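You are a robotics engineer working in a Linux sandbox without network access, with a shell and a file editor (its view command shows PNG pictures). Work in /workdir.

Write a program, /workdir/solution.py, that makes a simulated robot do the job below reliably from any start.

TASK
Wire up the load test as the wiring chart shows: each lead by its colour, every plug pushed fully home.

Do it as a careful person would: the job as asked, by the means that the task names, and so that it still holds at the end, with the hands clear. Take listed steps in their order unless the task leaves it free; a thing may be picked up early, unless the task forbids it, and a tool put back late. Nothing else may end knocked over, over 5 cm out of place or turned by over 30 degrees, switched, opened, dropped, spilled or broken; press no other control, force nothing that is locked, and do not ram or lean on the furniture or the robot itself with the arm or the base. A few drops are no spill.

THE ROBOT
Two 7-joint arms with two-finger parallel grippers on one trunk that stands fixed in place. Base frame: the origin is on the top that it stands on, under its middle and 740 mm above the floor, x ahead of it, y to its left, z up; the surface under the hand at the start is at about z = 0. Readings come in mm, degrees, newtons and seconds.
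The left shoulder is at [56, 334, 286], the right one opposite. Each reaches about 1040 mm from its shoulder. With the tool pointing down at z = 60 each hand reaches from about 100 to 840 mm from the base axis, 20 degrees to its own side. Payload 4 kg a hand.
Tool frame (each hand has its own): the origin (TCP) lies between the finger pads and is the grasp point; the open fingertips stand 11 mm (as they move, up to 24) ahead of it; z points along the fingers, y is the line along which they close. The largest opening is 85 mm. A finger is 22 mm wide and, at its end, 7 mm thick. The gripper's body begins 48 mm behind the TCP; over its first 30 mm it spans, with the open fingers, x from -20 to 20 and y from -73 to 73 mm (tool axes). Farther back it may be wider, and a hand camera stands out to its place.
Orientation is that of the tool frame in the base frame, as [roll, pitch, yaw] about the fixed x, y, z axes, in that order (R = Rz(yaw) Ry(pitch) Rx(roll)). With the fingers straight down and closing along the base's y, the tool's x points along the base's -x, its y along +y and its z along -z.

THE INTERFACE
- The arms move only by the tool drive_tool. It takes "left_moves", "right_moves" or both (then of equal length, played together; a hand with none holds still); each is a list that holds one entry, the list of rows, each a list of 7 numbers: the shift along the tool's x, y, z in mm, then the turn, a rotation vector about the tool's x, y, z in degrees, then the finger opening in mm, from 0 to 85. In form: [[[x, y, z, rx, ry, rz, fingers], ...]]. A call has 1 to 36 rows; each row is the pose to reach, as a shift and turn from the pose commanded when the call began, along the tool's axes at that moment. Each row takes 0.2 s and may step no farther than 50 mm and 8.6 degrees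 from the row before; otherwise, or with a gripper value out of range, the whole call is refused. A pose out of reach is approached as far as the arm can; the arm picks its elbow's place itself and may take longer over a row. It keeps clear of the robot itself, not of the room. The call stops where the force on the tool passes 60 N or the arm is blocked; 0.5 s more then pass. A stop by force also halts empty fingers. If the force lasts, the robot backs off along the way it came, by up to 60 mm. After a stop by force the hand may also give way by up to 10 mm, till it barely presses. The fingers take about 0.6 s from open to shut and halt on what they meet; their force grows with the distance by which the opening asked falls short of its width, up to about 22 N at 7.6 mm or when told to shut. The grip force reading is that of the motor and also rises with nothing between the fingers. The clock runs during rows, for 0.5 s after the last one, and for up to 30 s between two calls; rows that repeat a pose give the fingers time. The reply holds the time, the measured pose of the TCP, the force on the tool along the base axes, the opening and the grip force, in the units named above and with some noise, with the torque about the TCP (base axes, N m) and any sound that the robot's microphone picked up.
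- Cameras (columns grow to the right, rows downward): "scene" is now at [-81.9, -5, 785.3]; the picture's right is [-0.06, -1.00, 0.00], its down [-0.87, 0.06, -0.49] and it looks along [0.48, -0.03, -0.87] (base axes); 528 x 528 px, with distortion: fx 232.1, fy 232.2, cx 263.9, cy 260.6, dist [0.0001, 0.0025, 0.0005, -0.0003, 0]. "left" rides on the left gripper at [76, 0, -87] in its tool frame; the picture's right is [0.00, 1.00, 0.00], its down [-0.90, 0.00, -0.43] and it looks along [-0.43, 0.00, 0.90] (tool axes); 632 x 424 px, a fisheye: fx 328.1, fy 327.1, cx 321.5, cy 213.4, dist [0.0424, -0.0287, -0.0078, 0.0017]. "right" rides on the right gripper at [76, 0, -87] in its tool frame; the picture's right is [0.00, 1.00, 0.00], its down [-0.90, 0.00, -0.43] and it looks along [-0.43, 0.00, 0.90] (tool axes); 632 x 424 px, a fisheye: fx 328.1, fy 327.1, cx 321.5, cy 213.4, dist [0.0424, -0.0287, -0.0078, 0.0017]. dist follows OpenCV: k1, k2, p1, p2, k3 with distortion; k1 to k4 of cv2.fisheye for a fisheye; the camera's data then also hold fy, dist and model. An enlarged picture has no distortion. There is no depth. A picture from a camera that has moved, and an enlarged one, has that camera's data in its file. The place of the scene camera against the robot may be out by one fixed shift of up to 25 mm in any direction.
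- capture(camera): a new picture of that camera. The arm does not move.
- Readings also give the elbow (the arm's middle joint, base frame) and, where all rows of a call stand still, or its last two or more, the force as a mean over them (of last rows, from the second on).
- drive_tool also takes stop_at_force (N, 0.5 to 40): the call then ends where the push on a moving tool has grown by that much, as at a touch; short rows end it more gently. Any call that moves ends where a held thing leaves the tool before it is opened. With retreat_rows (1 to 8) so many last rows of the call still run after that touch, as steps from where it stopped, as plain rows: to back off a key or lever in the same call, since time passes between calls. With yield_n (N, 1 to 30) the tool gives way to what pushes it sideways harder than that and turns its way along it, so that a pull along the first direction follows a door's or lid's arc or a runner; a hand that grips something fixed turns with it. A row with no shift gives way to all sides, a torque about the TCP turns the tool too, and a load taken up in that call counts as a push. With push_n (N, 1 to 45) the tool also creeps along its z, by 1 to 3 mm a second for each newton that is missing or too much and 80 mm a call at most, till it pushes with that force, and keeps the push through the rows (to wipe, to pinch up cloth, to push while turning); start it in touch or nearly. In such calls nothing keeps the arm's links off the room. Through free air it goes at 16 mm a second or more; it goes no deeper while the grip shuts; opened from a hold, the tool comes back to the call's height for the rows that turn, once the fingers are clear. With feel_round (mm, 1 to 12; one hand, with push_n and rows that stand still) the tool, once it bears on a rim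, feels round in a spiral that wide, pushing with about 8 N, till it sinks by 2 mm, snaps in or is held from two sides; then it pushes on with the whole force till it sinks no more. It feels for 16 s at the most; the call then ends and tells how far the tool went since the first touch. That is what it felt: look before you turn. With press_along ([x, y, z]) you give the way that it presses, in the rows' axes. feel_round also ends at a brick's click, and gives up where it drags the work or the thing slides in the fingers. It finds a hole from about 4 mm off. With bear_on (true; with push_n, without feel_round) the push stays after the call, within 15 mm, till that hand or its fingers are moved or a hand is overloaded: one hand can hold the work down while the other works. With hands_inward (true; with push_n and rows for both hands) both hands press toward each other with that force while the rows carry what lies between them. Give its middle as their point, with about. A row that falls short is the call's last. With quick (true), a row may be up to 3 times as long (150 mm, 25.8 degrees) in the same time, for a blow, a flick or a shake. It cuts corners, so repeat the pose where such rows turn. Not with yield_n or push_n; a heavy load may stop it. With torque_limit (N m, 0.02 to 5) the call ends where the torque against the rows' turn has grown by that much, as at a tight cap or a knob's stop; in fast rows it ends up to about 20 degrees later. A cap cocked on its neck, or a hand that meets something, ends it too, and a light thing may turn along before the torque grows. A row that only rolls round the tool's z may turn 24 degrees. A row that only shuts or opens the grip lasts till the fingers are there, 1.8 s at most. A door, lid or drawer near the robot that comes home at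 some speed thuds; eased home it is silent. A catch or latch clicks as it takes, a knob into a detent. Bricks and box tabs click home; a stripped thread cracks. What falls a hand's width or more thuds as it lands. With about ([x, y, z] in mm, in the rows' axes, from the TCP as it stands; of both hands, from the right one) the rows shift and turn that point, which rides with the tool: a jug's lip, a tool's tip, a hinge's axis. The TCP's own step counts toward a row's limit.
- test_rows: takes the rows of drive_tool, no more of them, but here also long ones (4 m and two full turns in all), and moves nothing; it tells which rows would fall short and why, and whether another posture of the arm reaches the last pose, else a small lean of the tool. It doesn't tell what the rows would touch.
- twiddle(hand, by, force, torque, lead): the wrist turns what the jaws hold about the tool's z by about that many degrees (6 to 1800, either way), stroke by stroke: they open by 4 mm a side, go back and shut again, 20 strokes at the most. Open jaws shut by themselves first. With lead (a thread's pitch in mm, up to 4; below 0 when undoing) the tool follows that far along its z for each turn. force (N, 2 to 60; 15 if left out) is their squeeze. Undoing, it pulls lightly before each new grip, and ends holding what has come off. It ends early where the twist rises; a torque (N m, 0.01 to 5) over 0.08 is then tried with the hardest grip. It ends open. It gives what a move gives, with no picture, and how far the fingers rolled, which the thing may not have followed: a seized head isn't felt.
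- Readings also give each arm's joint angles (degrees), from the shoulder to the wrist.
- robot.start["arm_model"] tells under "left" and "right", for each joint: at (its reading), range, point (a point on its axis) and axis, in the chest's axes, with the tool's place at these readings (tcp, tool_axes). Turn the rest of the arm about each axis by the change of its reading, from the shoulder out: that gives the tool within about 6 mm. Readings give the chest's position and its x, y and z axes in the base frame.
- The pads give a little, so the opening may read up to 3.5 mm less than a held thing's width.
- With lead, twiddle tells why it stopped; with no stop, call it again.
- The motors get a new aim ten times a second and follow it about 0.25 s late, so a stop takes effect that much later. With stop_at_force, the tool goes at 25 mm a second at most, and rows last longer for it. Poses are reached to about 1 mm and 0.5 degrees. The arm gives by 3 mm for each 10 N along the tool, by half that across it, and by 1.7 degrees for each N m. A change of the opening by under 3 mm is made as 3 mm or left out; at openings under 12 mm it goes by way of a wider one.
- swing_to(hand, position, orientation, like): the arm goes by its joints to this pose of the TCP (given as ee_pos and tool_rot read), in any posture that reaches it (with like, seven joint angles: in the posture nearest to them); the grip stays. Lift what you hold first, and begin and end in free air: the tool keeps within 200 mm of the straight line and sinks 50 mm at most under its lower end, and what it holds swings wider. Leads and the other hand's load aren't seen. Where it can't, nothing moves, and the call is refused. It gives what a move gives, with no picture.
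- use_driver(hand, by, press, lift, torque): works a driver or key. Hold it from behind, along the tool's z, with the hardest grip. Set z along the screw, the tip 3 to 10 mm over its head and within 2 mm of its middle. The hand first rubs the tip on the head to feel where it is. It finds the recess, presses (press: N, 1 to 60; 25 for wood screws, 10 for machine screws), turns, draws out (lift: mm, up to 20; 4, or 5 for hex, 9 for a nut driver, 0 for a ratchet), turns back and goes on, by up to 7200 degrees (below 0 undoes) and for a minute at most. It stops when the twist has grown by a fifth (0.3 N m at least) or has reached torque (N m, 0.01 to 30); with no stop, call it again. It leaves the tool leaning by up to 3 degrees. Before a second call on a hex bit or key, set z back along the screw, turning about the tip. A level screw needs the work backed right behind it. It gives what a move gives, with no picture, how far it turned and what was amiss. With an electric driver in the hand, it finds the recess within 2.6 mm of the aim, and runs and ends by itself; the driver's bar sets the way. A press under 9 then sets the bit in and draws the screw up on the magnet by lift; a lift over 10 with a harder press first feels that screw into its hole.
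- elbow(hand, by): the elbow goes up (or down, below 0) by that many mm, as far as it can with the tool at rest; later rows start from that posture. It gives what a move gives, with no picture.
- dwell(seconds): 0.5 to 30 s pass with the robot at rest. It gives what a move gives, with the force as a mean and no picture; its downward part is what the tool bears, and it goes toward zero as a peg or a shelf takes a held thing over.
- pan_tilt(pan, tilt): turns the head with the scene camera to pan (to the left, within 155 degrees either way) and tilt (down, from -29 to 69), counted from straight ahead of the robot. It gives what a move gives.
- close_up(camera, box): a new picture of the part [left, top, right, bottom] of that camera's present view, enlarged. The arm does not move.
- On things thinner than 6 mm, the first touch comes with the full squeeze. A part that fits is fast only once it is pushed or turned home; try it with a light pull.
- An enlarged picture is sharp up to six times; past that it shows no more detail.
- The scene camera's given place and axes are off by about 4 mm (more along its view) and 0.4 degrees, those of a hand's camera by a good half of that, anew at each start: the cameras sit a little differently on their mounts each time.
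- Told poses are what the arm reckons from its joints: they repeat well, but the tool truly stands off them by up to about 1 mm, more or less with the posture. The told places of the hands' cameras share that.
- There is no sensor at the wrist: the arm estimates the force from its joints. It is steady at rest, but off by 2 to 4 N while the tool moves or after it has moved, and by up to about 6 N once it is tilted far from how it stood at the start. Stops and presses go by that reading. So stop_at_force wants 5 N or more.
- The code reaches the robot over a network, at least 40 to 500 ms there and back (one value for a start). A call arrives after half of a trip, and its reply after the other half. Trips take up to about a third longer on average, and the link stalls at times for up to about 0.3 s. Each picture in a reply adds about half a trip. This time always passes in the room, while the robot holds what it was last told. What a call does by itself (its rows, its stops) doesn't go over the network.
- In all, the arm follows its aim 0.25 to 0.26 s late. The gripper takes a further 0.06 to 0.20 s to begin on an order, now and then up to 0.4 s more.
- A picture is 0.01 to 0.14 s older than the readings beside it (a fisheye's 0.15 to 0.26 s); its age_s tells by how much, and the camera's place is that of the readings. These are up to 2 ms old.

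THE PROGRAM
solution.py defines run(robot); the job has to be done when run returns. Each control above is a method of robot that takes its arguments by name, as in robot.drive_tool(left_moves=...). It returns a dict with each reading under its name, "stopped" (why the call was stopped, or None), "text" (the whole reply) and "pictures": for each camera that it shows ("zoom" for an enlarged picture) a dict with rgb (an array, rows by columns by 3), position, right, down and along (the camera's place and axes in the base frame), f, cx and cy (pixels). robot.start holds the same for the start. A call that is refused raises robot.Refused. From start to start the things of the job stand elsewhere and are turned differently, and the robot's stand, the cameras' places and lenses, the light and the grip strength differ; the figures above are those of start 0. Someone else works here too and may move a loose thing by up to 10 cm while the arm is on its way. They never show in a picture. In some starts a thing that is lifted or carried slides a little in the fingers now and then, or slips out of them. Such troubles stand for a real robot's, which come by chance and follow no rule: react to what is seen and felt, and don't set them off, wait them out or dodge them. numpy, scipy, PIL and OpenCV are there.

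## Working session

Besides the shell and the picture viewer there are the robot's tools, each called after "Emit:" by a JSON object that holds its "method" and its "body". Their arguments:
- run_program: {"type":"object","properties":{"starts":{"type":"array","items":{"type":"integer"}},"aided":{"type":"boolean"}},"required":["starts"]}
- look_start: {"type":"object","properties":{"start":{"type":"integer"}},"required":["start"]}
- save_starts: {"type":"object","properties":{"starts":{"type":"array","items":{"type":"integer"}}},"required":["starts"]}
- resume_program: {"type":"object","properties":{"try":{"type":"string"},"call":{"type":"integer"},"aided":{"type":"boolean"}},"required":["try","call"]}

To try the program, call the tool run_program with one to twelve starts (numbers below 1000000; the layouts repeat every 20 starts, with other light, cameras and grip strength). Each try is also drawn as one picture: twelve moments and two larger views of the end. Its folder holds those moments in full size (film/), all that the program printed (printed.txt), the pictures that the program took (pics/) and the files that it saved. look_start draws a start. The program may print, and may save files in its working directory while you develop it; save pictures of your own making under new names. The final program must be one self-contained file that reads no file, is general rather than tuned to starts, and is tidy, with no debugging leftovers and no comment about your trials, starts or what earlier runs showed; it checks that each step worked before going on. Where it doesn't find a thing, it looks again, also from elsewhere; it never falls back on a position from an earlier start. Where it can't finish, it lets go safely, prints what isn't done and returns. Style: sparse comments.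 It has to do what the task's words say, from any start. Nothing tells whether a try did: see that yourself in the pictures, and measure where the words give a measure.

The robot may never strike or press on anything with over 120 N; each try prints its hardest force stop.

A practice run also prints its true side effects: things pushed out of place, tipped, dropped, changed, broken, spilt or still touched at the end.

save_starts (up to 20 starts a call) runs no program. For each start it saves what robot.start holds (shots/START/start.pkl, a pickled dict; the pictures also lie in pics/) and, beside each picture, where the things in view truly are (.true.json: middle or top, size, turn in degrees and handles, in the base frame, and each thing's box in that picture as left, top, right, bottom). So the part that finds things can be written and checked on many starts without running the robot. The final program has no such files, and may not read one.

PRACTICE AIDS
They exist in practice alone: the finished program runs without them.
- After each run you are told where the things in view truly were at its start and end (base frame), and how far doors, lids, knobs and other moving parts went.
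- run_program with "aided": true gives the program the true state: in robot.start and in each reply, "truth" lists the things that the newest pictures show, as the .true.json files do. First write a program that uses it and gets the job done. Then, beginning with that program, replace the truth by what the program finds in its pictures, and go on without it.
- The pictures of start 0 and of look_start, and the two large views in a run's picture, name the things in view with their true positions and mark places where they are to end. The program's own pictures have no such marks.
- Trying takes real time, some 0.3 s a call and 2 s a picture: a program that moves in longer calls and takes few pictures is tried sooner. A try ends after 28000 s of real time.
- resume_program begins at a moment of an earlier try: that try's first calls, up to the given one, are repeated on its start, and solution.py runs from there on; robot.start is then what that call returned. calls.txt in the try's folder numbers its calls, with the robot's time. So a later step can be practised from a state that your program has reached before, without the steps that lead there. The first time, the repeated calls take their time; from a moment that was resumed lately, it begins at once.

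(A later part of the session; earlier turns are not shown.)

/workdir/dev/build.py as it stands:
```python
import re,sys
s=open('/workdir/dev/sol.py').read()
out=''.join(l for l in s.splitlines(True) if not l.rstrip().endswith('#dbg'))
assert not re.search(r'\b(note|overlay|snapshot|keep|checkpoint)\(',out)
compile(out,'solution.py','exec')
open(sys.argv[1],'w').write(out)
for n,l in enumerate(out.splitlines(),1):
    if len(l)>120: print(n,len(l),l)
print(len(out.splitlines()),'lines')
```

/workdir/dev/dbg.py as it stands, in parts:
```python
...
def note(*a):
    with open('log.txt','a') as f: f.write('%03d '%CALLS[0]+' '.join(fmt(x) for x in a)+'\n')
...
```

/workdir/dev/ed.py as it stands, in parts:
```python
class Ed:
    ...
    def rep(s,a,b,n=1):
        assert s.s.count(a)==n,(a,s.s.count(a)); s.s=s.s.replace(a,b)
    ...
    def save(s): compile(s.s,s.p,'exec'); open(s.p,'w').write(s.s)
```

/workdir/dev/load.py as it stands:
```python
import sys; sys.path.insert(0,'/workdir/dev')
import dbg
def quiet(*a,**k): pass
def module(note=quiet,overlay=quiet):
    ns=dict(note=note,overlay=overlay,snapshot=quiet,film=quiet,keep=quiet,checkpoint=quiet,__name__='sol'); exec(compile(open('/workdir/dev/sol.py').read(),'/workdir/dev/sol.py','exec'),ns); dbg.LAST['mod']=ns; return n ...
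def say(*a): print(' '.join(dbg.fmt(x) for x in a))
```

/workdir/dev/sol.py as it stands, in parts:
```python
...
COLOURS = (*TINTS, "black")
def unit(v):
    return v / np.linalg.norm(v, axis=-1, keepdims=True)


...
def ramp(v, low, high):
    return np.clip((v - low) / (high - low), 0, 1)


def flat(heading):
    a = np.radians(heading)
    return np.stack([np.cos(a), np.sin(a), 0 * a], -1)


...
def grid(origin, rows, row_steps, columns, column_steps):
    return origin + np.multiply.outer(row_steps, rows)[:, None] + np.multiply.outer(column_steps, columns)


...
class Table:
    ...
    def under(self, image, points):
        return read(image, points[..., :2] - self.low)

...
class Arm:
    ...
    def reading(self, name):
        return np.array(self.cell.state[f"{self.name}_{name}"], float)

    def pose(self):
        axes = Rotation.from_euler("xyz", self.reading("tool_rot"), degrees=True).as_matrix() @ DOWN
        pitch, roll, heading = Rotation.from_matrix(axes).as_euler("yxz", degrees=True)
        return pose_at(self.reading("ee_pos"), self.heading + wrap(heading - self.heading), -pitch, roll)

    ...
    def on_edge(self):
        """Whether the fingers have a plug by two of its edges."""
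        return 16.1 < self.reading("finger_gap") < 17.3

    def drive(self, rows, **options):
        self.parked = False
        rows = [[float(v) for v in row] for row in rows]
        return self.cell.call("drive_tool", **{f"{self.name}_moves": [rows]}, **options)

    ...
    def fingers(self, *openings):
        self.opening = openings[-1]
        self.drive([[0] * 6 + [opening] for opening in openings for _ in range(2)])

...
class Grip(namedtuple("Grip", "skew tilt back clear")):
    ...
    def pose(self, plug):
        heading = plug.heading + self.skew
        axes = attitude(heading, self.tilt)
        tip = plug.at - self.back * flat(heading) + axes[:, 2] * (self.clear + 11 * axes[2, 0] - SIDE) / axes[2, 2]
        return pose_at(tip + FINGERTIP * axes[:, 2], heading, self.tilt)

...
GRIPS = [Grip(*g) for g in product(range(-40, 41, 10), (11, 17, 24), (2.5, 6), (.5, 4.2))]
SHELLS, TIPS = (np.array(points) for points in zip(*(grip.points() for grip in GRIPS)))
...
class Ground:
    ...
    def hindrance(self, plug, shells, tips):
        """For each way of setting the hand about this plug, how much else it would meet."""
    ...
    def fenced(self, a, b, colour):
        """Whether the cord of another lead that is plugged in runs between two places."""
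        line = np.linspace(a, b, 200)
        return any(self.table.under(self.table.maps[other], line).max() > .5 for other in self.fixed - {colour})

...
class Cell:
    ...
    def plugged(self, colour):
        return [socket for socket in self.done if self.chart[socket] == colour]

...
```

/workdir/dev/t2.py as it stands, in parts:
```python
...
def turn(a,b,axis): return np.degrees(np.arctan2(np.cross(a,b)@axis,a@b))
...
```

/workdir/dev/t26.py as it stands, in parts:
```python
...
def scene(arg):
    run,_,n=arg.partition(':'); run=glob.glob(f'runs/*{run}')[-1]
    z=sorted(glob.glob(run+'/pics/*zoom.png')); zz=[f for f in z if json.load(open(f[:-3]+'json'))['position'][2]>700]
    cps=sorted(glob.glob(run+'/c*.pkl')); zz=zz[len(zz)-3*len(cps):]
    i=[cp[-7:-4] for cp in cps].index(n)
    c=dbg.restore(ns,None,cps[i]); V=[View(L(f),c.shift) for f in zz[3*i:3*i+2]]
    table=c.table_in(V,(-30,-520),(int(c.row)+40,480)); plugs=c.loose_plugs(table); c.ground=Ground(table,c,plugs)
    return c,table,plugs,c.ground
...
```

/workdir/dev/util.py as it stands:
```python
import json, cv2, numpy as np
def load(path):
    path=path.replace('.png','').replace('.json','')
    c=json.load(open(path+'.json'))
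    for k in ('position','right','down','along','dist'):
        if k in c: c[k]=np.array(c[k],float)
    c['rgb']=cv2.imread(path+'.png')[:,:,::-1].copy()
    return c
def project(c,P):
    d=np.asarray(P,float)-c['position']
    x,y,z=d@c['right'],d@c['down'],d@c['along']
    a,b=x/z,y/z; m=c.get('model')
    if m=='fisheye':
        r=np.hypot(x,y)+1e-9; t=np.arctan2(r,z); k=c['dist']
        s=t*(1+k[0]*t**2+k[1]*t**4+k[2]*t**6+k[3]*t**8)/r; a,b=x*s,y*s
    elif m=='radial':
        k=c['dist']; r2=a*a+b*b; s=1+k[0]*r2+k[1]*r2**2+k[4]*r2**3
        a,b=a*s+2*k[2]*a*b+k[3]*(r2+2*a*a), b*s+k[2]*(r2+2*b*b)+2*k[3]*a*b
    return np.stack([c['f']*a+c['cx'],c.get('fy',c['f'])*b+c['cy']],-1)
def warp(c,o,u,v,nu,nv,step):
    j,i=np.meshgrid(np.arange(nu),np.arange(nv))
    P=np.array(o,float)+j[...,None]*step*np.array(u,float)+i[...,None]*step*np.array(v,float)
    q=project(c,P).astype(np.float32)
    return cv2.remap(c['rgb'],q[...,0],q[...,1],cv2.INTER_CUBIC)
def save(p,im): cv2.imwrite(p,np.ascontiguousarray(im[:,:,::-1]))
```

```bash
cd /workdir && sed -n 1130,1460p dev/sol.py
```

```text
    def lays(self, ground, spot, length):
        """Ways to lay the end beyond a spot in the open, as (cord lacking, pose over its place, last pose)."""
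        x, y = np.array(list(product(range(-190, -99, 10), range(-220, 221, 10)))).T
        places = np.c_[self.row + x, y, np.full(len(x), 38)]
        merit = (np.minimum(ground.table.under(ground.room, places), 50) - np.linalg.norm(places - spot.at, axis=1) / 30
                 - abs(y - self.sockets[self.wanting(spot.colour), 1].mean() / 2) / 8)
        found = []
        for heading in (0, 45, -45, 90, -90):
            ends = places - .8 * length * flat(heading)
            headroom = np.full(len(places), min(length + 70, 200))
            for anchor in self.sockets[self.plugged(spot.colour)]:
                tether = max(np.linalg.norm(spot.at - anchor), LEAD - 1.6 * length) - 60
                slack = tether ** 2 - np.linalg.norm([places - anchor, ends - anchor], axis=-1).max(0) ** 2
                headroom = np.minimum(headroom, 60 + np.sign(slack) * np.sqrt(abs(slack)))
            short = np.maximum(60 - headroom, 0)
            score = (merit + headroom / 4 - 3 * short - abs(heading) / 4 - 2 * np.maximum(90 - ends[:, 0], 0)
                     - by_mast(places - 80 * flat(heading)))
            best = score.argmax()
            over, last = (pose_at(each[best], heading, 0) for each in (places, ends))
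            found.append((-score[best], short[best], above(over, max(headroom[best], 60)), last))
        return [lay[1:] for lay in sorted(found, key=lambda lay: lay[0]) if lay[1] < 80]

    def haul_for(self, ground, colour, plugs):
        """A way to lift a lead by a plug or a free stretch of its cord, and lay that end in the open."""
        for cost, length, spot, turn in self.stretches(ground, colour, plugs)[:16]:
            for (short, *lay), sense, arm in product(self.lays(ground, spot, length), (0, -360), self.arms):
                twist = np.array([0, 0, 0, turn + sense, 0, 0])
                grasp, (over, last) = PINCH.pose(spot._replace(heading=wrap(spot.heading))) + twist, lay + twist
                way = [raised(grasp, 25), above((3 * grasp + last) / 4, .7 * over[2]), over, last]
                if (ease(arm.side, between([above(grasp, 190), grasp, *way, above(last, 200)], 60, 15)) > 0
                        and ground.pinching(last[:3], last[3], colour) < 99):
                    return Step(cost + 4 + short / 40, partial(self.haul, arm, spot, grasp, way))
        return None

    def next_step(self):
        """Checks the bench as it is now and returns what to do next, or None."""
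        views = self.overview()
        self.follow_units()
        table = self.table_in(views, (-30, -520), (int(self.row) + 40, 480))
        for socket in range(len(self.chart)):
            seen = self.stands_in(views, table.white, socket)
            if seen != (socket in self.done):
                if not self.inspect(socket):
                    self.done.discard(socket)
                elif seen and self.tries[socket] < 3:
                    return partial(self.press_again, socket)
        for each in UNITS:
            out = max(self.row - self.sockets[list(each.sockets), 0].min(), 1.5 * abs(self.facing(each.sockets[0])))
            if out > (18 if self.done.issuperset(each.sockets) else 6) and self.tries[each.name] < 3:
                return partial(self.seat, each)
        plugs = self.loose_plugs(table)
        self.ground = ground = Ground(table, self, plugs)
        for looked_again in (False, True):
            steps = self.steps_for(ground, plugs)
            note("steps", [(s.do.func.__name__, s.cost) for s in sorted(steps, key=lambda s: s.cost)[:4]])  #dbg
            best = min(steps, key=lambda step: step.cost, default=Step(0, None)).do
            missing = len(self.chart) - len(self.done) - len(plugs)
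            if looked_again or not missing or best and best.func != self.haul:
                return best
            plugs = self.search(plugs)

    # ---- doing

    def pick(self, plan):
        """Takes the plug and returns how it lies in the hand, or None."""
        arm, grip, plug = plan.arm, plan.grip, plan.plug
        lookout = raised(grip.pose(plug), 70)
        arm.opening = grip.opening
        plug = arm.reach(above(lookout, 190)) and arm.glide(lookout) and self.look_closely(arm, plug)
        if not plug:
            return None
        grasp = grip.pose(plug)
        arm.glide(raised(grasp, 25))
        if not arm.glide(grasp, step=5, stop_at_force=10) and arm.pose()[2] > grasp[2] + 3:
            note("blocked", arm.pose()[2] - grasp[2])  #dbg
            return None
        for _ in range(3):
            arm.fingers(0)
            if abs(grip.skew) > 15 or arm.reading("finger_gap") > 12.4:
                arm.fingers(max(arm.reading("finger_gap"), 12) + 6, 0)
            note("gripped", arm.pose() - grasp, arm.reading("finger_gap"))  #dbg
            if not (11 < arm.reading("finger_gap") < 12.7 or arm.on_edge()):
                return None
            hold = hold_of(arm.pose(), plug._replace(at=np.r_[plug.at[:2], SIDE + 2.3 * arm.on_edge()]))
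            hold = Hold(hold.at * (1, 0, 1), hold.tilt, 45 * arm.on_edge())
            hold = self.look_at_hold(arm, hold, plug.colour, lying_hold)
            if hold is None:
                return None
            if .5 < hold.at[0] < 10:
                return hold
            plug = plug._replace(at=held(arm.pose(), hold))
            arm.fingers(arm.reading("finger_gap") + 6)
            arm.glide(moved(arm.pose(), (hold.at[0] - np.clip(hold.at[0], 3, 5)) * flat(grasp[3])))
        return None

    def look_closely(self, arm, expected):
        view = arm.look(box(expected.at, 45, 45, 0))
        table = Table([view], expected.at[:2] - 55, expected.at[:2] + 55)
        near = [plug for plug in table.plugs(expected.colour)
                if np.linalg.norm(plug.at - expected.at) < 16 and abs(wrap(plug.heading - expected.heading)) < 25]
        if not near:
            note("not seen", table.plugs(expected.colour))  #dbg
            return None
        at, heading = near[0].at, expected.heading + wrap(near[0].heading - expected.heading)
        scale = view.picture["f"] / np.linalg.norm(at - view.position)
        evidence = solid(view.rgb / table.white, expected.colour, 1, scale)
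        change, cover = fit_outline(view, evidence, lambda c: (at + c * (1, 1, 0), attitude(heading + c[2])),
                                    (1.5, 1.5, 4))
        plug = expected._replace(at=at + change * (1, 1, 0), heading=heading + change[2])
        hidden = foreign(view.rgb[outline(view, plug.at, attitude(plug.heading)) > 0] / table.white, plug.colour)
        note("closely", plug.at - expected.at, plug.heading - expected.heading, cover)  #dbg
        if hidden > .03: note("hidden", hidden)  #dbg
        overlay(view, plug.at, attitude(plug.heading))  #dbg
        return plug if cover > .55 and hidden < .037 * (1 + len(self.failed_grips(expected))) else None

    def look_at_hold(self, arm, hold, colour, measure):
        pose = arm.pose()
        axes = attitude(*pose[3:]) @ attitude(0, -hold.tilt)
        view = arm.look(held(pose, hold) + box(np.zeros(3), 32, 14, 10) @ axes.T)
        keep(dict(pose=pose, picture=view.picture, position=view.position, hold=tuple(hold), colour=colour, lying=measure is lying_hold))  #dbg
        seen = measure(view, pose, hold, colour)  #dbg
        overlay(view, held(pose, seen or hold), attitude(*pose[3:]) @ attitude(0, -(seen or hold).tilt))  #dbg
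        return seen  #dbg
        return measure(view, pose, hold, colour)

    def look_at_socket(self, arm, socket):
        """The socket's middle as this hand's camera has it, or None."""
        view = arm.look(box(self.sockets[socket], 1, 26, 26))
        step = .25
        span = np.arange(-24, 24, step)
        places = grid(self.sockets[socket], Z, span, flat(self.facing(socket) + 90), span)
        metal = np.log(np.maximum(view.sample(places).min(-1), 0) + 10)
        rim = [ring_match(metal, step, [(2.7, 3.2, 1), (*band, -1)]) for band in ((-1, 2.1), (3.9, 5.5))]
        score = np.minimum(*rim) + .5 * ring_scores(view, places, step)[socket % 2]
        score[np.linalg.norm(places - self.sockets[socket], axis=-1) > 13] = -1
        best = np.unravel_index(score.argmax(), score.shape)
        note("ring", socket, places[best] - self.sockets[socket], score[best])  #dbg
        height = SOCKET_Z + np.clip(places[best][2] - SOCKET_Z, -1.5, 1.5)
        return view.slide(places[best], Z, height) if score[best] > .35 else None

    def push_home(self, plan, hold):
        """Lines the plug up by eye and pushes it in. Returns whether it snapped, and its hold if it stayed out."""
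        arm, socket = plan.arm, plan.socket
        heading = self.facing(socket)
        way = flat(heading)

        def short():
            return (hole - held(arm.pose(), hold)) @ way - BODY

        for attempt in range(3):
            if attempt:
                arm.glide(self.showing(hold, socket, plan.roll), step=10)
            seen = arm.holding() and self.look_at_hold(arm, hold, plan.plug.colour, carried_hold)
            if not (seen and -1 < seen.tilt < 36 and -4 < seen.at[0] < 13):
                break
            hold = leaning(seen, max(seen.tilt, 7))  # keeps the gripper's body off the unit
            arm.glide(self.entry(hold._replace(tilt=17), socket, plan.roll, STAND_OFF, 2), step=10)
            hole = self.look_at_socket(arm, socket)
            if hole is None:
                break
            for out in (TIP + 11, TIP + 8):
                arm.glide(carrying(hold, hole - out * way, heading, plan.roll), step=10)
            self.snapped = False
            arm.press(32 * way, 11)
            note("pushed", 11, self.snapped, short())  #dbg
            if RIM - 3 < short() <= RIM:
                arm.press(32 * way, 18)
                note("pushed", 18, self.snapped, short())  #dbg
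            if short() > RIM - 3 and not self.snapped:
                arm.bear(way, 9, feel_round=5 + attempt)
                note("felt", short())  #dbg
            stuck = short()
            if self.snapped or stuck < RIM and self.drive_in(arm, hole, way, 24 + 5 * attempt):
                return True, None
            if not arm.glide(moved(arm.pose(), (min(short(), 16) - 30) * way), step=5, stop_at_force=12):
                note("tight", short())  #dbg
                return False, None
            if stuck >= RIM:
                # The camera tells least about depth; the touch on the rim makes up for it.
                sight = unit(hold.at - arm.lens_at)
                error = np.clip(stuck - TIP + BODY, -6, 6) / (sight @ attitude(0, -hold.tilt)[:, 0])
                hold = hold._replace(at=hold.at + error * sight)
        return False, hold

    def drive_in(self, arm, hole, way, force):
        """Pushes a plug that is in its socket, and tells whether it snapped home. A stiff one is rocked."""
        arm.press((force + 10) * way, force)
        note("pushed", force, self.snapped, (hole - arm.pose()[:3]) @ way - 25)  #dbg
        if arm.holding() and not self.snapped:
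            phase = np.linspace(0, 4 * np.pi, 21)[1:, None]
            rocking = np.sin(phase / 4) * (4 * np.sin(phase) * np.cross(Z, way) + 2 * np.cos(phase) * Z)
            arm.bear(way, force + 4, rocking, hole)
            arm.bear(way, 4)
            note("pushed", force + 4, self.snapped, (hole - arm.pose()[:3]) @ way - 25)  #dbg
        return self.snapped

    def set_down(self, arm, hold):
        """Lays a plug that is still in the hand on a clear spot of the table, away from the units."""
        here = arm.pose()
        near = np.array([self.row - 120, np.clip(here[1], -230, 230), SIDE + 3])
        spots = grid(near, X, np.arange(-50, 21, 10.), Y, np.arange(-50, 51, 10.)).reshape(-1, 3)
        room = np.min([self.ground.table.under(self.ground.room, spots + k * flat(here[3])) for k in (-25, 0, 25)], 0)
        merit = np.minimum(room, 25) - np.linalg.norm(spots - near, axis=1) / 6
        down = carrying(hold, spots[merit.argmax()], here[3])
        arm.glide(above(here, 60), above(down, max(here[2] - 50, 60)), above(down, 50), step=20)
        arm.glide(down, step=5, stop_at_force=8)

    def connect(self, plan):
        arm, home = plan.arm, False
        note("PLAN", arm.name, plan.plug, plan.grip, plan.socket, plan.roll, plan.landing, "slide", "/".join(map(str, plan.slides[1:])) or 0, plan.cost)  #dbg
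        hold = self.pick(plan)
        if hold:
            up, on = self.route(plan, arm.pose(), hold)
            if arm.glide(*up, step=20, stop_at_force=12) and arm.glide(*on, step=20):
                home, hold = self.push_home(plan, hold)
            else: note("hooked", arm.pose(), self.state["stopped"])  #dbg
            if hold and arm.holding():
                self.set_down(arm, hold)
        if home:
            self.done.add(plan.socket)
        else:
            note("FAILED")  #dbg
            self.setbacks.append((plan.plug, plan.grip))
        arm.let_go()

    def press_again(self, socket):
        """Pushes home a plug that stands in its socket without having been heard to snap in."""
        note("AGAIN", socket)  #dbg
        self.tries[socket] += 1
        plug = Plug(None, np.zeros(3), 0., 0)
        hold, way = hold_of(Grip(0, 11, 2.5, .5).pose(plug), plug), flat(self.facing(socket))
        for arm in self.arms:
            roll = self.roll_for(arm, hold, socket)
            if roll is not None:
                break
        grasp = self.entry(hold, socket, roll or 0, BODY + 5)
        arm.opening, self.snapped = 24, False
        if (arm.reach(raised(grasp, 150)) and arm.glide(raised(grasp, 30))
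                and arm.glide(grasp, step=5, stop_at_force=10)):
            arm.fingers(0)
            if arm.holding() and (self.drive_in(arm, self.sockets[socket], way, 32) or arm.holding()):
                self.done.add(socket)
        arm.let_go()

    def seat(self, each):
        """Eases a unit that stands out of the row back to the rail, which then takes the push of the plugs."""
        note("SEAT", each.name, self.sockets[list(each.sockets), 0], self.facing(each.sockets[0]))  #dbg
        self.tries[each.name] += 1
        face = self.sockets[list(each.sockets)].mean(0)
        ways = []
        for arm, tilt, roll in product(self.arms, (30, 22, 15), (0, 15, -15)):
            start = carrying(Hold(11 * X - FINGERTIP * Z, tilt), np.array([face[0] - 18, face[1], 56]), 0, roll)
            path = [above(moved(start, -15 * X), 210), moved(start, 25 * Z), start]
            ways.append((min(ease(arm.side, between([path[0], *path], 40, 10)), 15) - abs(roll) / 5, arm, path))
        _, arm, path = max(ways, key=lambda way: way[0])
        if arm.reach(path[0]):
            arm.fingers(0)
            if arm.glide(*path[1:], step=20, stop_at_force=10):
                arm.press((self.row - face[0] + 58) * X, 40)
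                arm.glide(moved(arm.pose(), (-20, 0, 25)))
        arm.let_go()

    def sweep(self, arm, colour, start, end):
        note("SWEEP", arm.name, colour, start, end[0])  #dbg
        self.tries[colour] += 1
        arm.opening = 8
        near = moved(start, (-16, 0, 28))
        if arm.reach(above(near, 190)) and arm.glide(near):
            arm.glide(moved(start, (-1, 0, 10)), start, step=5, stop_at_force=8)
            arm.glide(end, step=5, stop_at_force=9)
            arm.glide(moved(arm.pose(), (8, 0, 40)))
        arm.let_go()

    def haul(self, arm, spot, grasp, way):
        note("HAUL", arm.name, spot.colour, grasp, way[-1])  #dbg
        self.tries[spot.colour] += 1
        self.setbacks.append((spot, PINCH))
        arm.opening = PINCH.opening
        if arm.reach(above(grasp, 190)) and arm.glide(way[0]):
            arm.glide(grasp, step=5, stop_at_force=8)
            arm.fingers(0)
            note("pinched", arm.pose()[2], arm.reading("finger_gap"))  #dbg
            caught = arm.holding() or .5 < arm.reading("finger_gap") < 4.3
            if caught and not arm.glide(*way, step=20, stop_at_force=12):
                note("hooked", arm.pose(), self.state["stopped"])  #dbg
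                arm.glide(np.r_[arm.pose()[:2], way[-1][2], arm.pose()[3:]], step=10, stop_at_force=10)
        arm.let_go()

    def prepare(self):
        for arm in self.arms:
            here = arm.pose()
            arm.glide(np.r_[min(here[0], 420), here[1], 420, here[3:]])
            arm.park()
            arm.calibrate()
        if not self.find_sockets():
            return "the sockets were not found, so nothing is wired"
        return None if self.find_chart() else "the chart could not be read, so nothing is wired"

    def wire(self):
        for turn in range(len(self.chart) + PATIENCE, -1, -1):
            checkpoint(self)  #dbg
            try:
                step = self.next_step()
                if not step or not turn:
                    break
                step()
            except self.robot.Refused as why:
                print(f"A move was refused: {why}")
                self.withdraw()
        return "; ".join(f"the {self.chart[socket]} lead is not in the {each.name}"
                         for each in UNITS for socket in each.sockets if socket not in self.done)

    def withdraw(self):
        """Lowers what a hand still holds, and takes both hands away."""
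        for arm in self.arms:
            with suppress(self.robot.Refused):
                if arm.holding():
                    self.set_down(arm, Hold((SIDE - FINGERTIP) * Z, 11))
                arm.let_go()


def run(robot):
    cell = Cell(robot)
    try:
        left = cell.prepare() or cell.wire()
    except robot.Refused as why:
        cell.withdraw()
        left = f"nothing is wired, as a move was refused ({why})"
    print(f"Not done: {left}." if left else "All ten plugs are home.")
```

```bash
cd /workdir && ls -t dev | head -20 && ls runs | tail -20 && for d in runs/04[0-3]*; do echo == $d; ls $d | head; done; cat dev/t28.py; cat dev/ed.py
```

```text
__pycache__
exp6.py
final_v8.py
sol_v8.py
sol.py
t31.py
t30.py
ov.py
sol_v7.py
final_v7.py
lint.py
t29.py
t28.py
launcher.py
sol_v6.py
t27.py
t26.py
build.py
v.png
brief.py
032_start247
032_start249
032_start250
032_start253
032_start254
032_start255
032_start257
032_start258
032_start259
033_start245
034_start245
035_start245
036_start245
037_start245
038_start245
039_start245
040_start245
041_start245
042_start245
043_start257
== runs/040_start245
calls.txt
film
film.png
printed.txt
solution.py
== runs/041_start245
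calls.txt
film
film.png
printed.txt
solution.py
== runs/042_start245
calls.txt
film
film.png
printed.txt
solution.py
== runs/043_start257
calls.txt
film
film.png
printed.txt
solution.py
import sys,re; sys.path.insert(0,'dev'); from t26 import *
for run in sorted([f[:-8] for f in glob.glob('runs/0[12][0-9]_*/log.txt')]):
    L_=open(run+'/log.txt').read().split('\n')
    if any('resume' in l for l in L_[:2]): continue
    for l in L_:
        m=re.match(r'(\d+) HAUL (\w+) (\w+)',l)
        if m:
            cps=[f[-7:-4] for f in sorted(glob.glob(run+'/c*.pkl')) if int(f[-7:-4])<int(m[1])]
            try: c,table,plugs,g=scene(run[5:]+':'+cps[-1])
            except Exception as ex: print(run,ex); continue
            ends=[p for p in plugs if p.colour==m[3]]; t=time.time(); s=c.haul_for(g,m[3],ends)
            print(run[5:],re.sub(r'\.\d+','',l),'| plugs',[(int(p.at[0]),int(p.at[1]),int(p.heading)) for p in ends],'anchor',c.sockets[c.plugged(m[3]),:2].round())
            if s: print('      ->',s.do.args[0].name,'%.1f'%s.cost,np.int32(s.do.args[2][:4]),*[np.int32(w[:4]) for w in s.do.args[3][2:]],'%.1fs'%(time.time()-t))
            else: print('      -> none')
class Ed:
    def __init__(s,p='/workdir/dev/sol.py'): s.p=p; s.s=open(p).read()
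    def rep(s,a,b,n=1):
        assert s.s.count(a)==n,(a,s.s.count(a)); s.s=s.s.replace(a,b)
    def cut(s,a,b,new):
        i=s.s.index(a); j=s.s.index(b,i) if b else len(s.s); s.s=s.s[:i]+new+s.s[j:]
    def save(s): compile(s.s,s.p,'exec'); open(s.p,'w').write(s.s)
```

```bash
cd /workdir && tail -60 dev/exp6.py; for d in runs/03[89]* runs/04[0-2]*; do echo == $d; tail -5 $d/printed.txt | cut -c1-250; done; tail -40 runs/042_start245/solution.py
```

```text
import numpy as np
def trial(robot,shut,opn,n=30,seed=0,h="right"):
    rng=np.random.default_rng(seed); pos=np.zeros(3); out=[]
    def go(tag,rows):
        r=robot.drive_tool(**{h+"_moves":[rows]})
        if r["stopped"]: out.append("STOP in "+tag+" "+r["stopped"][50:80]); raise StopIteration
        return r
    try:
        for k in range(n):
            new=rng.uniform(-1,1,3)*(1,.7,1)*(.4 if k==0 else 1)+(0,0,.2*(k>0)); d=new-pos; pos=new
            go("shift",[[*map(float,d),0,0,0,23]]*2)
            r=go("shut",[[0]*6+[o] for o in shut]); out.append("%.1f"%r[h+"_finger_gap"])
            if r[h+"_finger_gap"]<5: break
            go("open",[[0]*6+[o] for o in opn])
    except StopIteration: pass
    print(shut,len(out)," ".join(out))
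FAST=(0,0),(23,23); SLOW=(20,17,14,11,8,5,0,0),(5,8,11,14,17,20,23,23)
== runs/038_start245
(0, 0) 30 12.0 12.0 12.5 12.5 12.0 12.0 12.0 12.0 12.0 12.5 12.0 12.0 12.0 12.0 12.0 12.0 12.0 12.0 12.0 12.0 12.0 12.0 12.0 12.0 12.0 12.0 12.0 12.0 12.0 12.0
== runs/039_start245
(20, 17, 14, 11, 8, 5, 0, 0) 30 12.7 12.0 12.0 12.0 12.0 12.0 12.0 12.0 12.0 12.0 12.0 12.0 12.0 12.0 12.0 12.0 12.0 12.0 12.0 12.0 12.0 12.0 12.0 12.0 12.0 12.0 12.0 12.0 12.0 12.0
== runs/040_start245
(0, 0) 30 12.0 12.0 12.0 12.0 12.0 12.5 12.0 12.0 12.0 12.5 12.0 12.0 12.5 12.5 12.0 12.0 12.0 12.0 12.5 12.0 12.0 12.0 12.0 12.0 12.0 12.0 12.0 12.0 12.0 12.0
== runs/041_start245
(20, 17, 14, 11, 8, 5, 0, 0) 30 12.7 12.7 12.0 12.0 12.0 12.0 12.5 12.0 12.0 12.0 12.0 12.0 12.0 12.0 12.0 12.0 12.0 12.0 12.0 12.0 12.0 12.0 12.0 12.0 12.0 12.0 12.0 12.0 12.0 12.0
== runs/042_start245
(0, 0) 30 12.5 12.0 12.5 12.0 12.0 12.0 12.0 12.0 12.0 12.0 12.0 12.0 12.0 12.5 12.5 12.0 12.0 12.0 12.0 12.0 12.0 12.0 12.0 12.0 12.0 12.0 12.0 12.0 12.0 12.0
import sys,os; sys.path.insert(0,'/workdir/dev')
from exp6 import *
def run(robot):
    k=len([d for d in os.listdir('/workdir/runs') if d.endswith('_start245')])
    trial(robot,*(FAST if k%2 else SLOW),seed=k//2)
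```

```bash
cd /workdir && cat dev/t26.py; cat dev/t31.py | head -50; (time python3 dev/t28.py > /tmp/t28_before.txt 2>&1); wc -l /tmp/t28_before.txt
```

```text
# why no plan: run:cp colour
import sys,glob,json,time,pickle; sys.path.insert(0,'dev')
from util import load as L
from load import *
ns=module(lambda *a:None); globals().update({k:v for k,v in ns.items() if not k.startswith('__')})
def scene(arg):
    run,_,n=arg.partition(':'); run=glob.glob(f'runs/*{run}')[-1]
    z=sorted(glob.glob(run+'/pics/*zoom.png')); zz=[f for f in z if json.load(open(f[:-3]+'json'))['position'][2]>700]
    cps=sorted(glob.glob(run+'/c*.pkl')); zz=zz[len(zz)-3*len(cps):]
    i=[cp[-7:-4] for cp in cps].index(n)
    c=dbg.restore(ns,None,cps[i]); V=[View(L(f),c.shift) for f in zz[3*i:3*i+2]]
    table=c.table_in(V,(-30,-520),(int(c.row)+40,480)); plugs=c.loose_plugs(table); c.ground=Ground(table,c,plugs)
    return c,table,plugs,c.ground
if __name__=='__main__':
    c,table,plugs,g=scene(sys.argv[1])
    for p in plugs:
        if p.colour!=sys.argv[2]: continue
        say(p)
        for cost,grip in sorted(g.grips(p)):
            if grip.back>3 or grip.clear>3: continue
            grasp=grip.pose(p); out=[]
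            for arm in c.arms:
                out.append((arm.name,ease(arm.side,[grasp]),ease(arm.side,[above(raised(grasp,70),190)]),[c.roll_for(arm,hold_of(grasp,p),s) for s in c.wanting(p.colour)]))
            say(cost,grip,out)
import sys; sys.path.insert(0,'dev'); 
from t26 import *
n=k=0
for run in sorted(glob.glob('runs/024_*')):
    for cp in sorted(glob.glob(run+'/c*.pkl')):
        c,table,plugs,g=scene(run[5:]+':'+cp[-7:-4])
        for p in plugs:
            n+=1
            v=(table.under(table.maps[p.colour],g.strip(p,BODY+5,TIP+8))>.5).sum()
            if v>5: k+=1; say(run[5:],cp[-7:-4],p,v)
print(n,k)
154 /tmp/t28_before.txt
real	3m48.753s
user	3m30.480s
sys	0m17.626s
```

```bash
cd /workdir && python3 - <<'E'
import sys; sys.path.insert(0,'dev')
from ed import Ed
e=Ed()
e.rep('''    def fingers(self, *openings):
        self.opening = openings[-1]
        self.drive([[0] * 6 + [opening] for opening in openings for _ in range(2)])
''','''    def fingers(self, *openings):
        """Goes gently to each opening in turn. True unless a force stopped it."""
        steps = []
        for opening in openings:
            count = max(int(abs(opening - self.opening) / FINGER_STEP), 1)
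            steps += [*np.linspace(self.opening, opening, count + 1)[1:], opening]
            self.opening = opening
        return not self.drive([[0] * 6 + [step] for step in steps])["stopped"]
''')
e.rep("FINGERTIP = 24.0\n","FINGERTIP, FINGER_STEP = 24.0, 3.2\n")
e.rep('''            arm.fingers(0)
            if abs(grip.skew) > 15 or arm.reading("finger_gap") > 12.4:
                arm.fingers(max(arm.reading("finger_gap"), 12) + 6, 0)
            note("gripped", arm.pose() - grasp, arm.reading("finger_gap"))  #dbg
            if not (11 < arm.reading("finger_gap") < 12.7 or arm.on_edge()):
''','''            shut = arm.fingers(0)
            if shut and (abs(grip.skew) > 15 or arm.reading("finger_gap") > 12.4):
                shut = arm.fingers(max(arm.reading("finger_gap"), 12) + 6, 0)
            note("gripped", arm.pose() - grasp, arm.reading("finger_gap"))  #dbg
            if not (shut and (11 < arm.reading("finger_gap") < 12.7 or arm.on_edge())):
''')
e.rep('''            end = min((plug.at - point for plug in plugs), key=np.linalg.norm, default=130 * unit(point - origin))
            off = abs(np.linalg.norm(end) - 48) if plugs else 350 - np.linalg.norm(point - origin)
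            snag = bool(plugs) and ground.fenced(point, point + end, colour)
''','''            plug = min(plugs, key=lambda each: np.linalg.norm(each.at - point), default=None)
            trails = plug and (unit(plug.at - point) @ flat(plug.heading) > .6 or not self.plugged(colour))
            end = plug.at - point if trails else 130 * unit(point - origin)
            off = abs(np.linalg.norm(end) - 48) if trails else 350 - np.linalg.norm(point - origin)
            snag = bool(plug) and ground.fenced(point, plug.at, colour)
''')
e.save()
E
python3 dev/t28.py > /tmp/t28_after.txt 2>&1; diff <(sed -E 's/ [0-9.]+s$//' /tmp/t28_before.txt) <(sed -E 's/ [0-9.]+s$//' /tmp/t28_after.txt) -U1 | cut -c1-200 | head -70
```

```text
--- /dev/fd/63	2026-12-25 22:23:19.996832460 +0000
+++ /dev/fd/62	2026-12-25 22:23:20.000832460 +0000
@@ -3,3 +3,3 @@
 017_start84 257 HAUL left green [253 -238 24 30 0 0] [189 -100 38 0 0 0] | plugs [(244, -154, 0)] anchor [[ 370. -211.]]
-      -> left 4.7 [ 253 -238   24   30] [ 228 -120  149    0] [ 161 -120   38    0]
+      -> left 5.1 [ 146 -192   24  230] [268 -80 175 225] [ 209 -139   38  225]
 017_start84 290 HAUL left green [152 -194 24 230 0 0] [189 -220 38 180 0 0] | plugs [(251, -154, 0)] anchor [[ 370. -211.]]
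@@ -15,3 +15,3 @@
 017_start84 708 HAUL left green [244 -262 24 50 0 0] [179 -220 38 0 0 0] | plugs [(245, -155, 0)] anchor [[ 370. -211.]]
-      -> left 5.2 [ 244 -262   24   50] [ 208 -110  145   90] [ 208 -195   38   90]
+      -> left 5.2 [ 156 -216   24  240] [ 218 -220  177   90] [ 218 -133   38   90]
 017_start84 741 HAUL left green [267 -258 24 60 0 0] [179 -220 38 0 0 0] | plugs [(243, -155, 0)] anchor [[ 368. -213.]]
@@ -27,5 +27,5 @@
 017_start89 396 HAUL left blue [238 -19 24 0 0 0] [168 -70 38 0 0 0] | plugs [(264, -96, 36)] anchor [[318. -19.]]
-      -> left 4.7 [238 -19  24   0] [208 -70 151   0] [143 -70  38   0]
+      -> right 7.9 [ 168  -32   23 -160] [208 -70 181 -90] [208  34  38 -90]
 017_start89 419 HAUL left blue [210 -32 24 20 0 0] [178 -200 38 0 0 0] | plugs [(261, -93, 30)] anchor [[280. -18.]]
-      -> left 4.6 [218 -28  23  20] [ 218 -210  148    0] [ 155 -210   38    0]
+      -> left 7.2 [ 231 -113   24   40] [ 218 -210  106    0] [ 188 -210   38    0]
 017_start89 429 HAUL left black [153 -150 24 100 0 0] [158 70 38 180 0 0] | plugs [(159, -186, 276), (144, 240, 90)] anchor []
@@ -35,5 +35,5 @@
 017_start89 538 HAUL left blue [227 -67 24 30 0 0] [178 -210 38 0 0 0] | plugs [(273, -65, 306)] anchor [[318. -27.]]
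-      -> left 4.0 [227 -67  24  30] [ 218 -210  116    0] [ 180 -210   38    0]
+      -> left 4.5 [237 -62  23  20] [ 218 -210  107    0] [ 188 -210   38    0]
 017_start89 599 HAUL left blue [229 -63 24 20 0 0] [178 -210 38 180 0 0] | plugs [(189, -52, 288)] anchor [[318. -32.]]
-      -> left 4.2 [249 -58  24  10] [ 218 -210  130  180] [ 170 -210   38  180]
+      -> left 6.2 [189 -52  24 108] [ 208 -210   70  180] [ 208 -210   38  180]
 017_start95 200 HAUL right red [216 275 24 60 0 0] [119 160 38 0 0 0] | plugs [(245, 320, 54), (270, -78, 306)] anchor []
@@ -55,3 +55,3 @@
 019_start104 375 HAUL left green [198 -172 24 140 0 0] [228 -110 38 0 0 0] | plugs [(252, -84, 354)] anchor [[ 366. -211.]]
-      -> left 5.1 [ 198 -172   23  140] [ 268 -170  168    0] [ 185 -170   38    0]
+      -> left 5.2 [ 153 -132   24  -50] [ 268 -110  179   45] [ 206 -172   38   45]
 019_start104 603 HAUL left green [204 -71 24 -20 0 0] [158 -120 38 0 0 0] | plugs [(249, -80, 354)] anchor [[ 366. -211.]]
@@ -63,3 +63,3 @@
 019_start104 718 HAUL left green [226 -133 24 150 0 0] [138 -180 38 0 0 0] | plugs [(251, -80, 354)] anchor [[ 366. -211.]]
-      -> left 4.3 [ 210 -129   24  -10] [ 178 -180  134    0] [ 126 -180   38    0]
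+      -> left 4.4 [ 203 -129   24    0] [ 178 -180  138    0] [ 123 -180   38    0]
 019_start106 149 HAUL right black [230 104 24 270 0 0] [158 80 38 180 0 0] | plugs [(222, 154, 102), (249, -261, 294)] anchor []
@@ -99,3 +99,3 @@
 021_start122 287 HAUL left yellow [239 -30 24 70 0 0] [220 100 38 0 0 0] | plugs [(284, -46, 210)] anchor [[370.  73.]]
-      -> right 4.0 [237 -48  23 -80] [260 100 117   0] [222 100  38   0]
+      -> right 7.4 [237 -48  23 -80] [240  40 148 -90] [240 144  38 -90]
 021_start122 321 HAUL right black [181 286 24 270 0 0] [210 220 38 180 0 0] | plugs [(179, 334, 90), (216, -90, 276)] anchor []
```

```bash
cd /workdir && cat > dev/t32.py <<'E'
import sys; sys.path.insert(0,'dev'); 
from t26 import *
rows=[]
for run in sorted(glob.glob('runs/029_*')):
    for cp in sorted(glob.glob(run+'/c*.pkl'))[::2]:
        c,table,plugs,g=scene(run[5:]+':'+cp[-7:-4])
        for p in plugs:
            fl=grid(p.at,flat(p.heading),np.arange(-12,13),flat(p.heading+90),np.r_[-10:-6,7:11])
            v={k:int((table.under(table.maps[k],fl)>.5).sum()) for k in COLOURS if k!=p.colour}
            rows.append((max([v[k] for k in v if k!='black']),v.get('black',0)))
rows=np.array(rows); print(len(rows))
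for k in (0,1): print(np.histogram(rows[:,k],[0,1,3,6,12,20,30,50,200])[0])
E
python3 dev/t32.py
```

```text
462
[359   7  10  13  16  22  17  18]
[394  21  15   6  10   7   4   5]
```

```bash
cd /workdir && python3 - <<'E'
import sys; sys.path.insert(0,'dev')
from ed import Ed
e=Ed()
e.rep('''        """The grips that keep clear of the units, as (cost, grip)."""
        return [(grip.cost + cost, grip) for grip, cost in zip(GRIPS, self.hindrance(plug, SHELLS, TIPS)) if cost < 99]
''','''        """The grips that keep clear of the units, as (cost, grip). A cord along the plug's flank makes all worse."""
        flanks = grid(plug.at, flat(plug.heading), np.arange(-12, 13), flat(plug.heading + 90), np.r_[-10:-6, 7:11])
        beside = max((self.table.under(self.table.maps[each], flanks) > .5).sum()
                     for each in COLOURS if each != plug.colour)
        costs = self.hindrance(plug, SHELLS, TIPS) + ramp(beside, 6, 30)
        return [(grip.cost + cost, grip) for grip, cost in zip(GRIPS, costs) if cost < 99]
''')
e.save()
E
cp dev/sol.py dev/sol_v9.py; python3 dev/build.py dev/final_v9.py; python3 dev/lint.py dev/final_v9.py | grep -v "undefined top"; cat dev/launcher.py; cp dev/launcher.py solution.py
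```

```text
1428 lines
import sys; sys.path.insert(0,'/workdir/dev')
import dbg
def run(robot): dbg.auto(robot)
```

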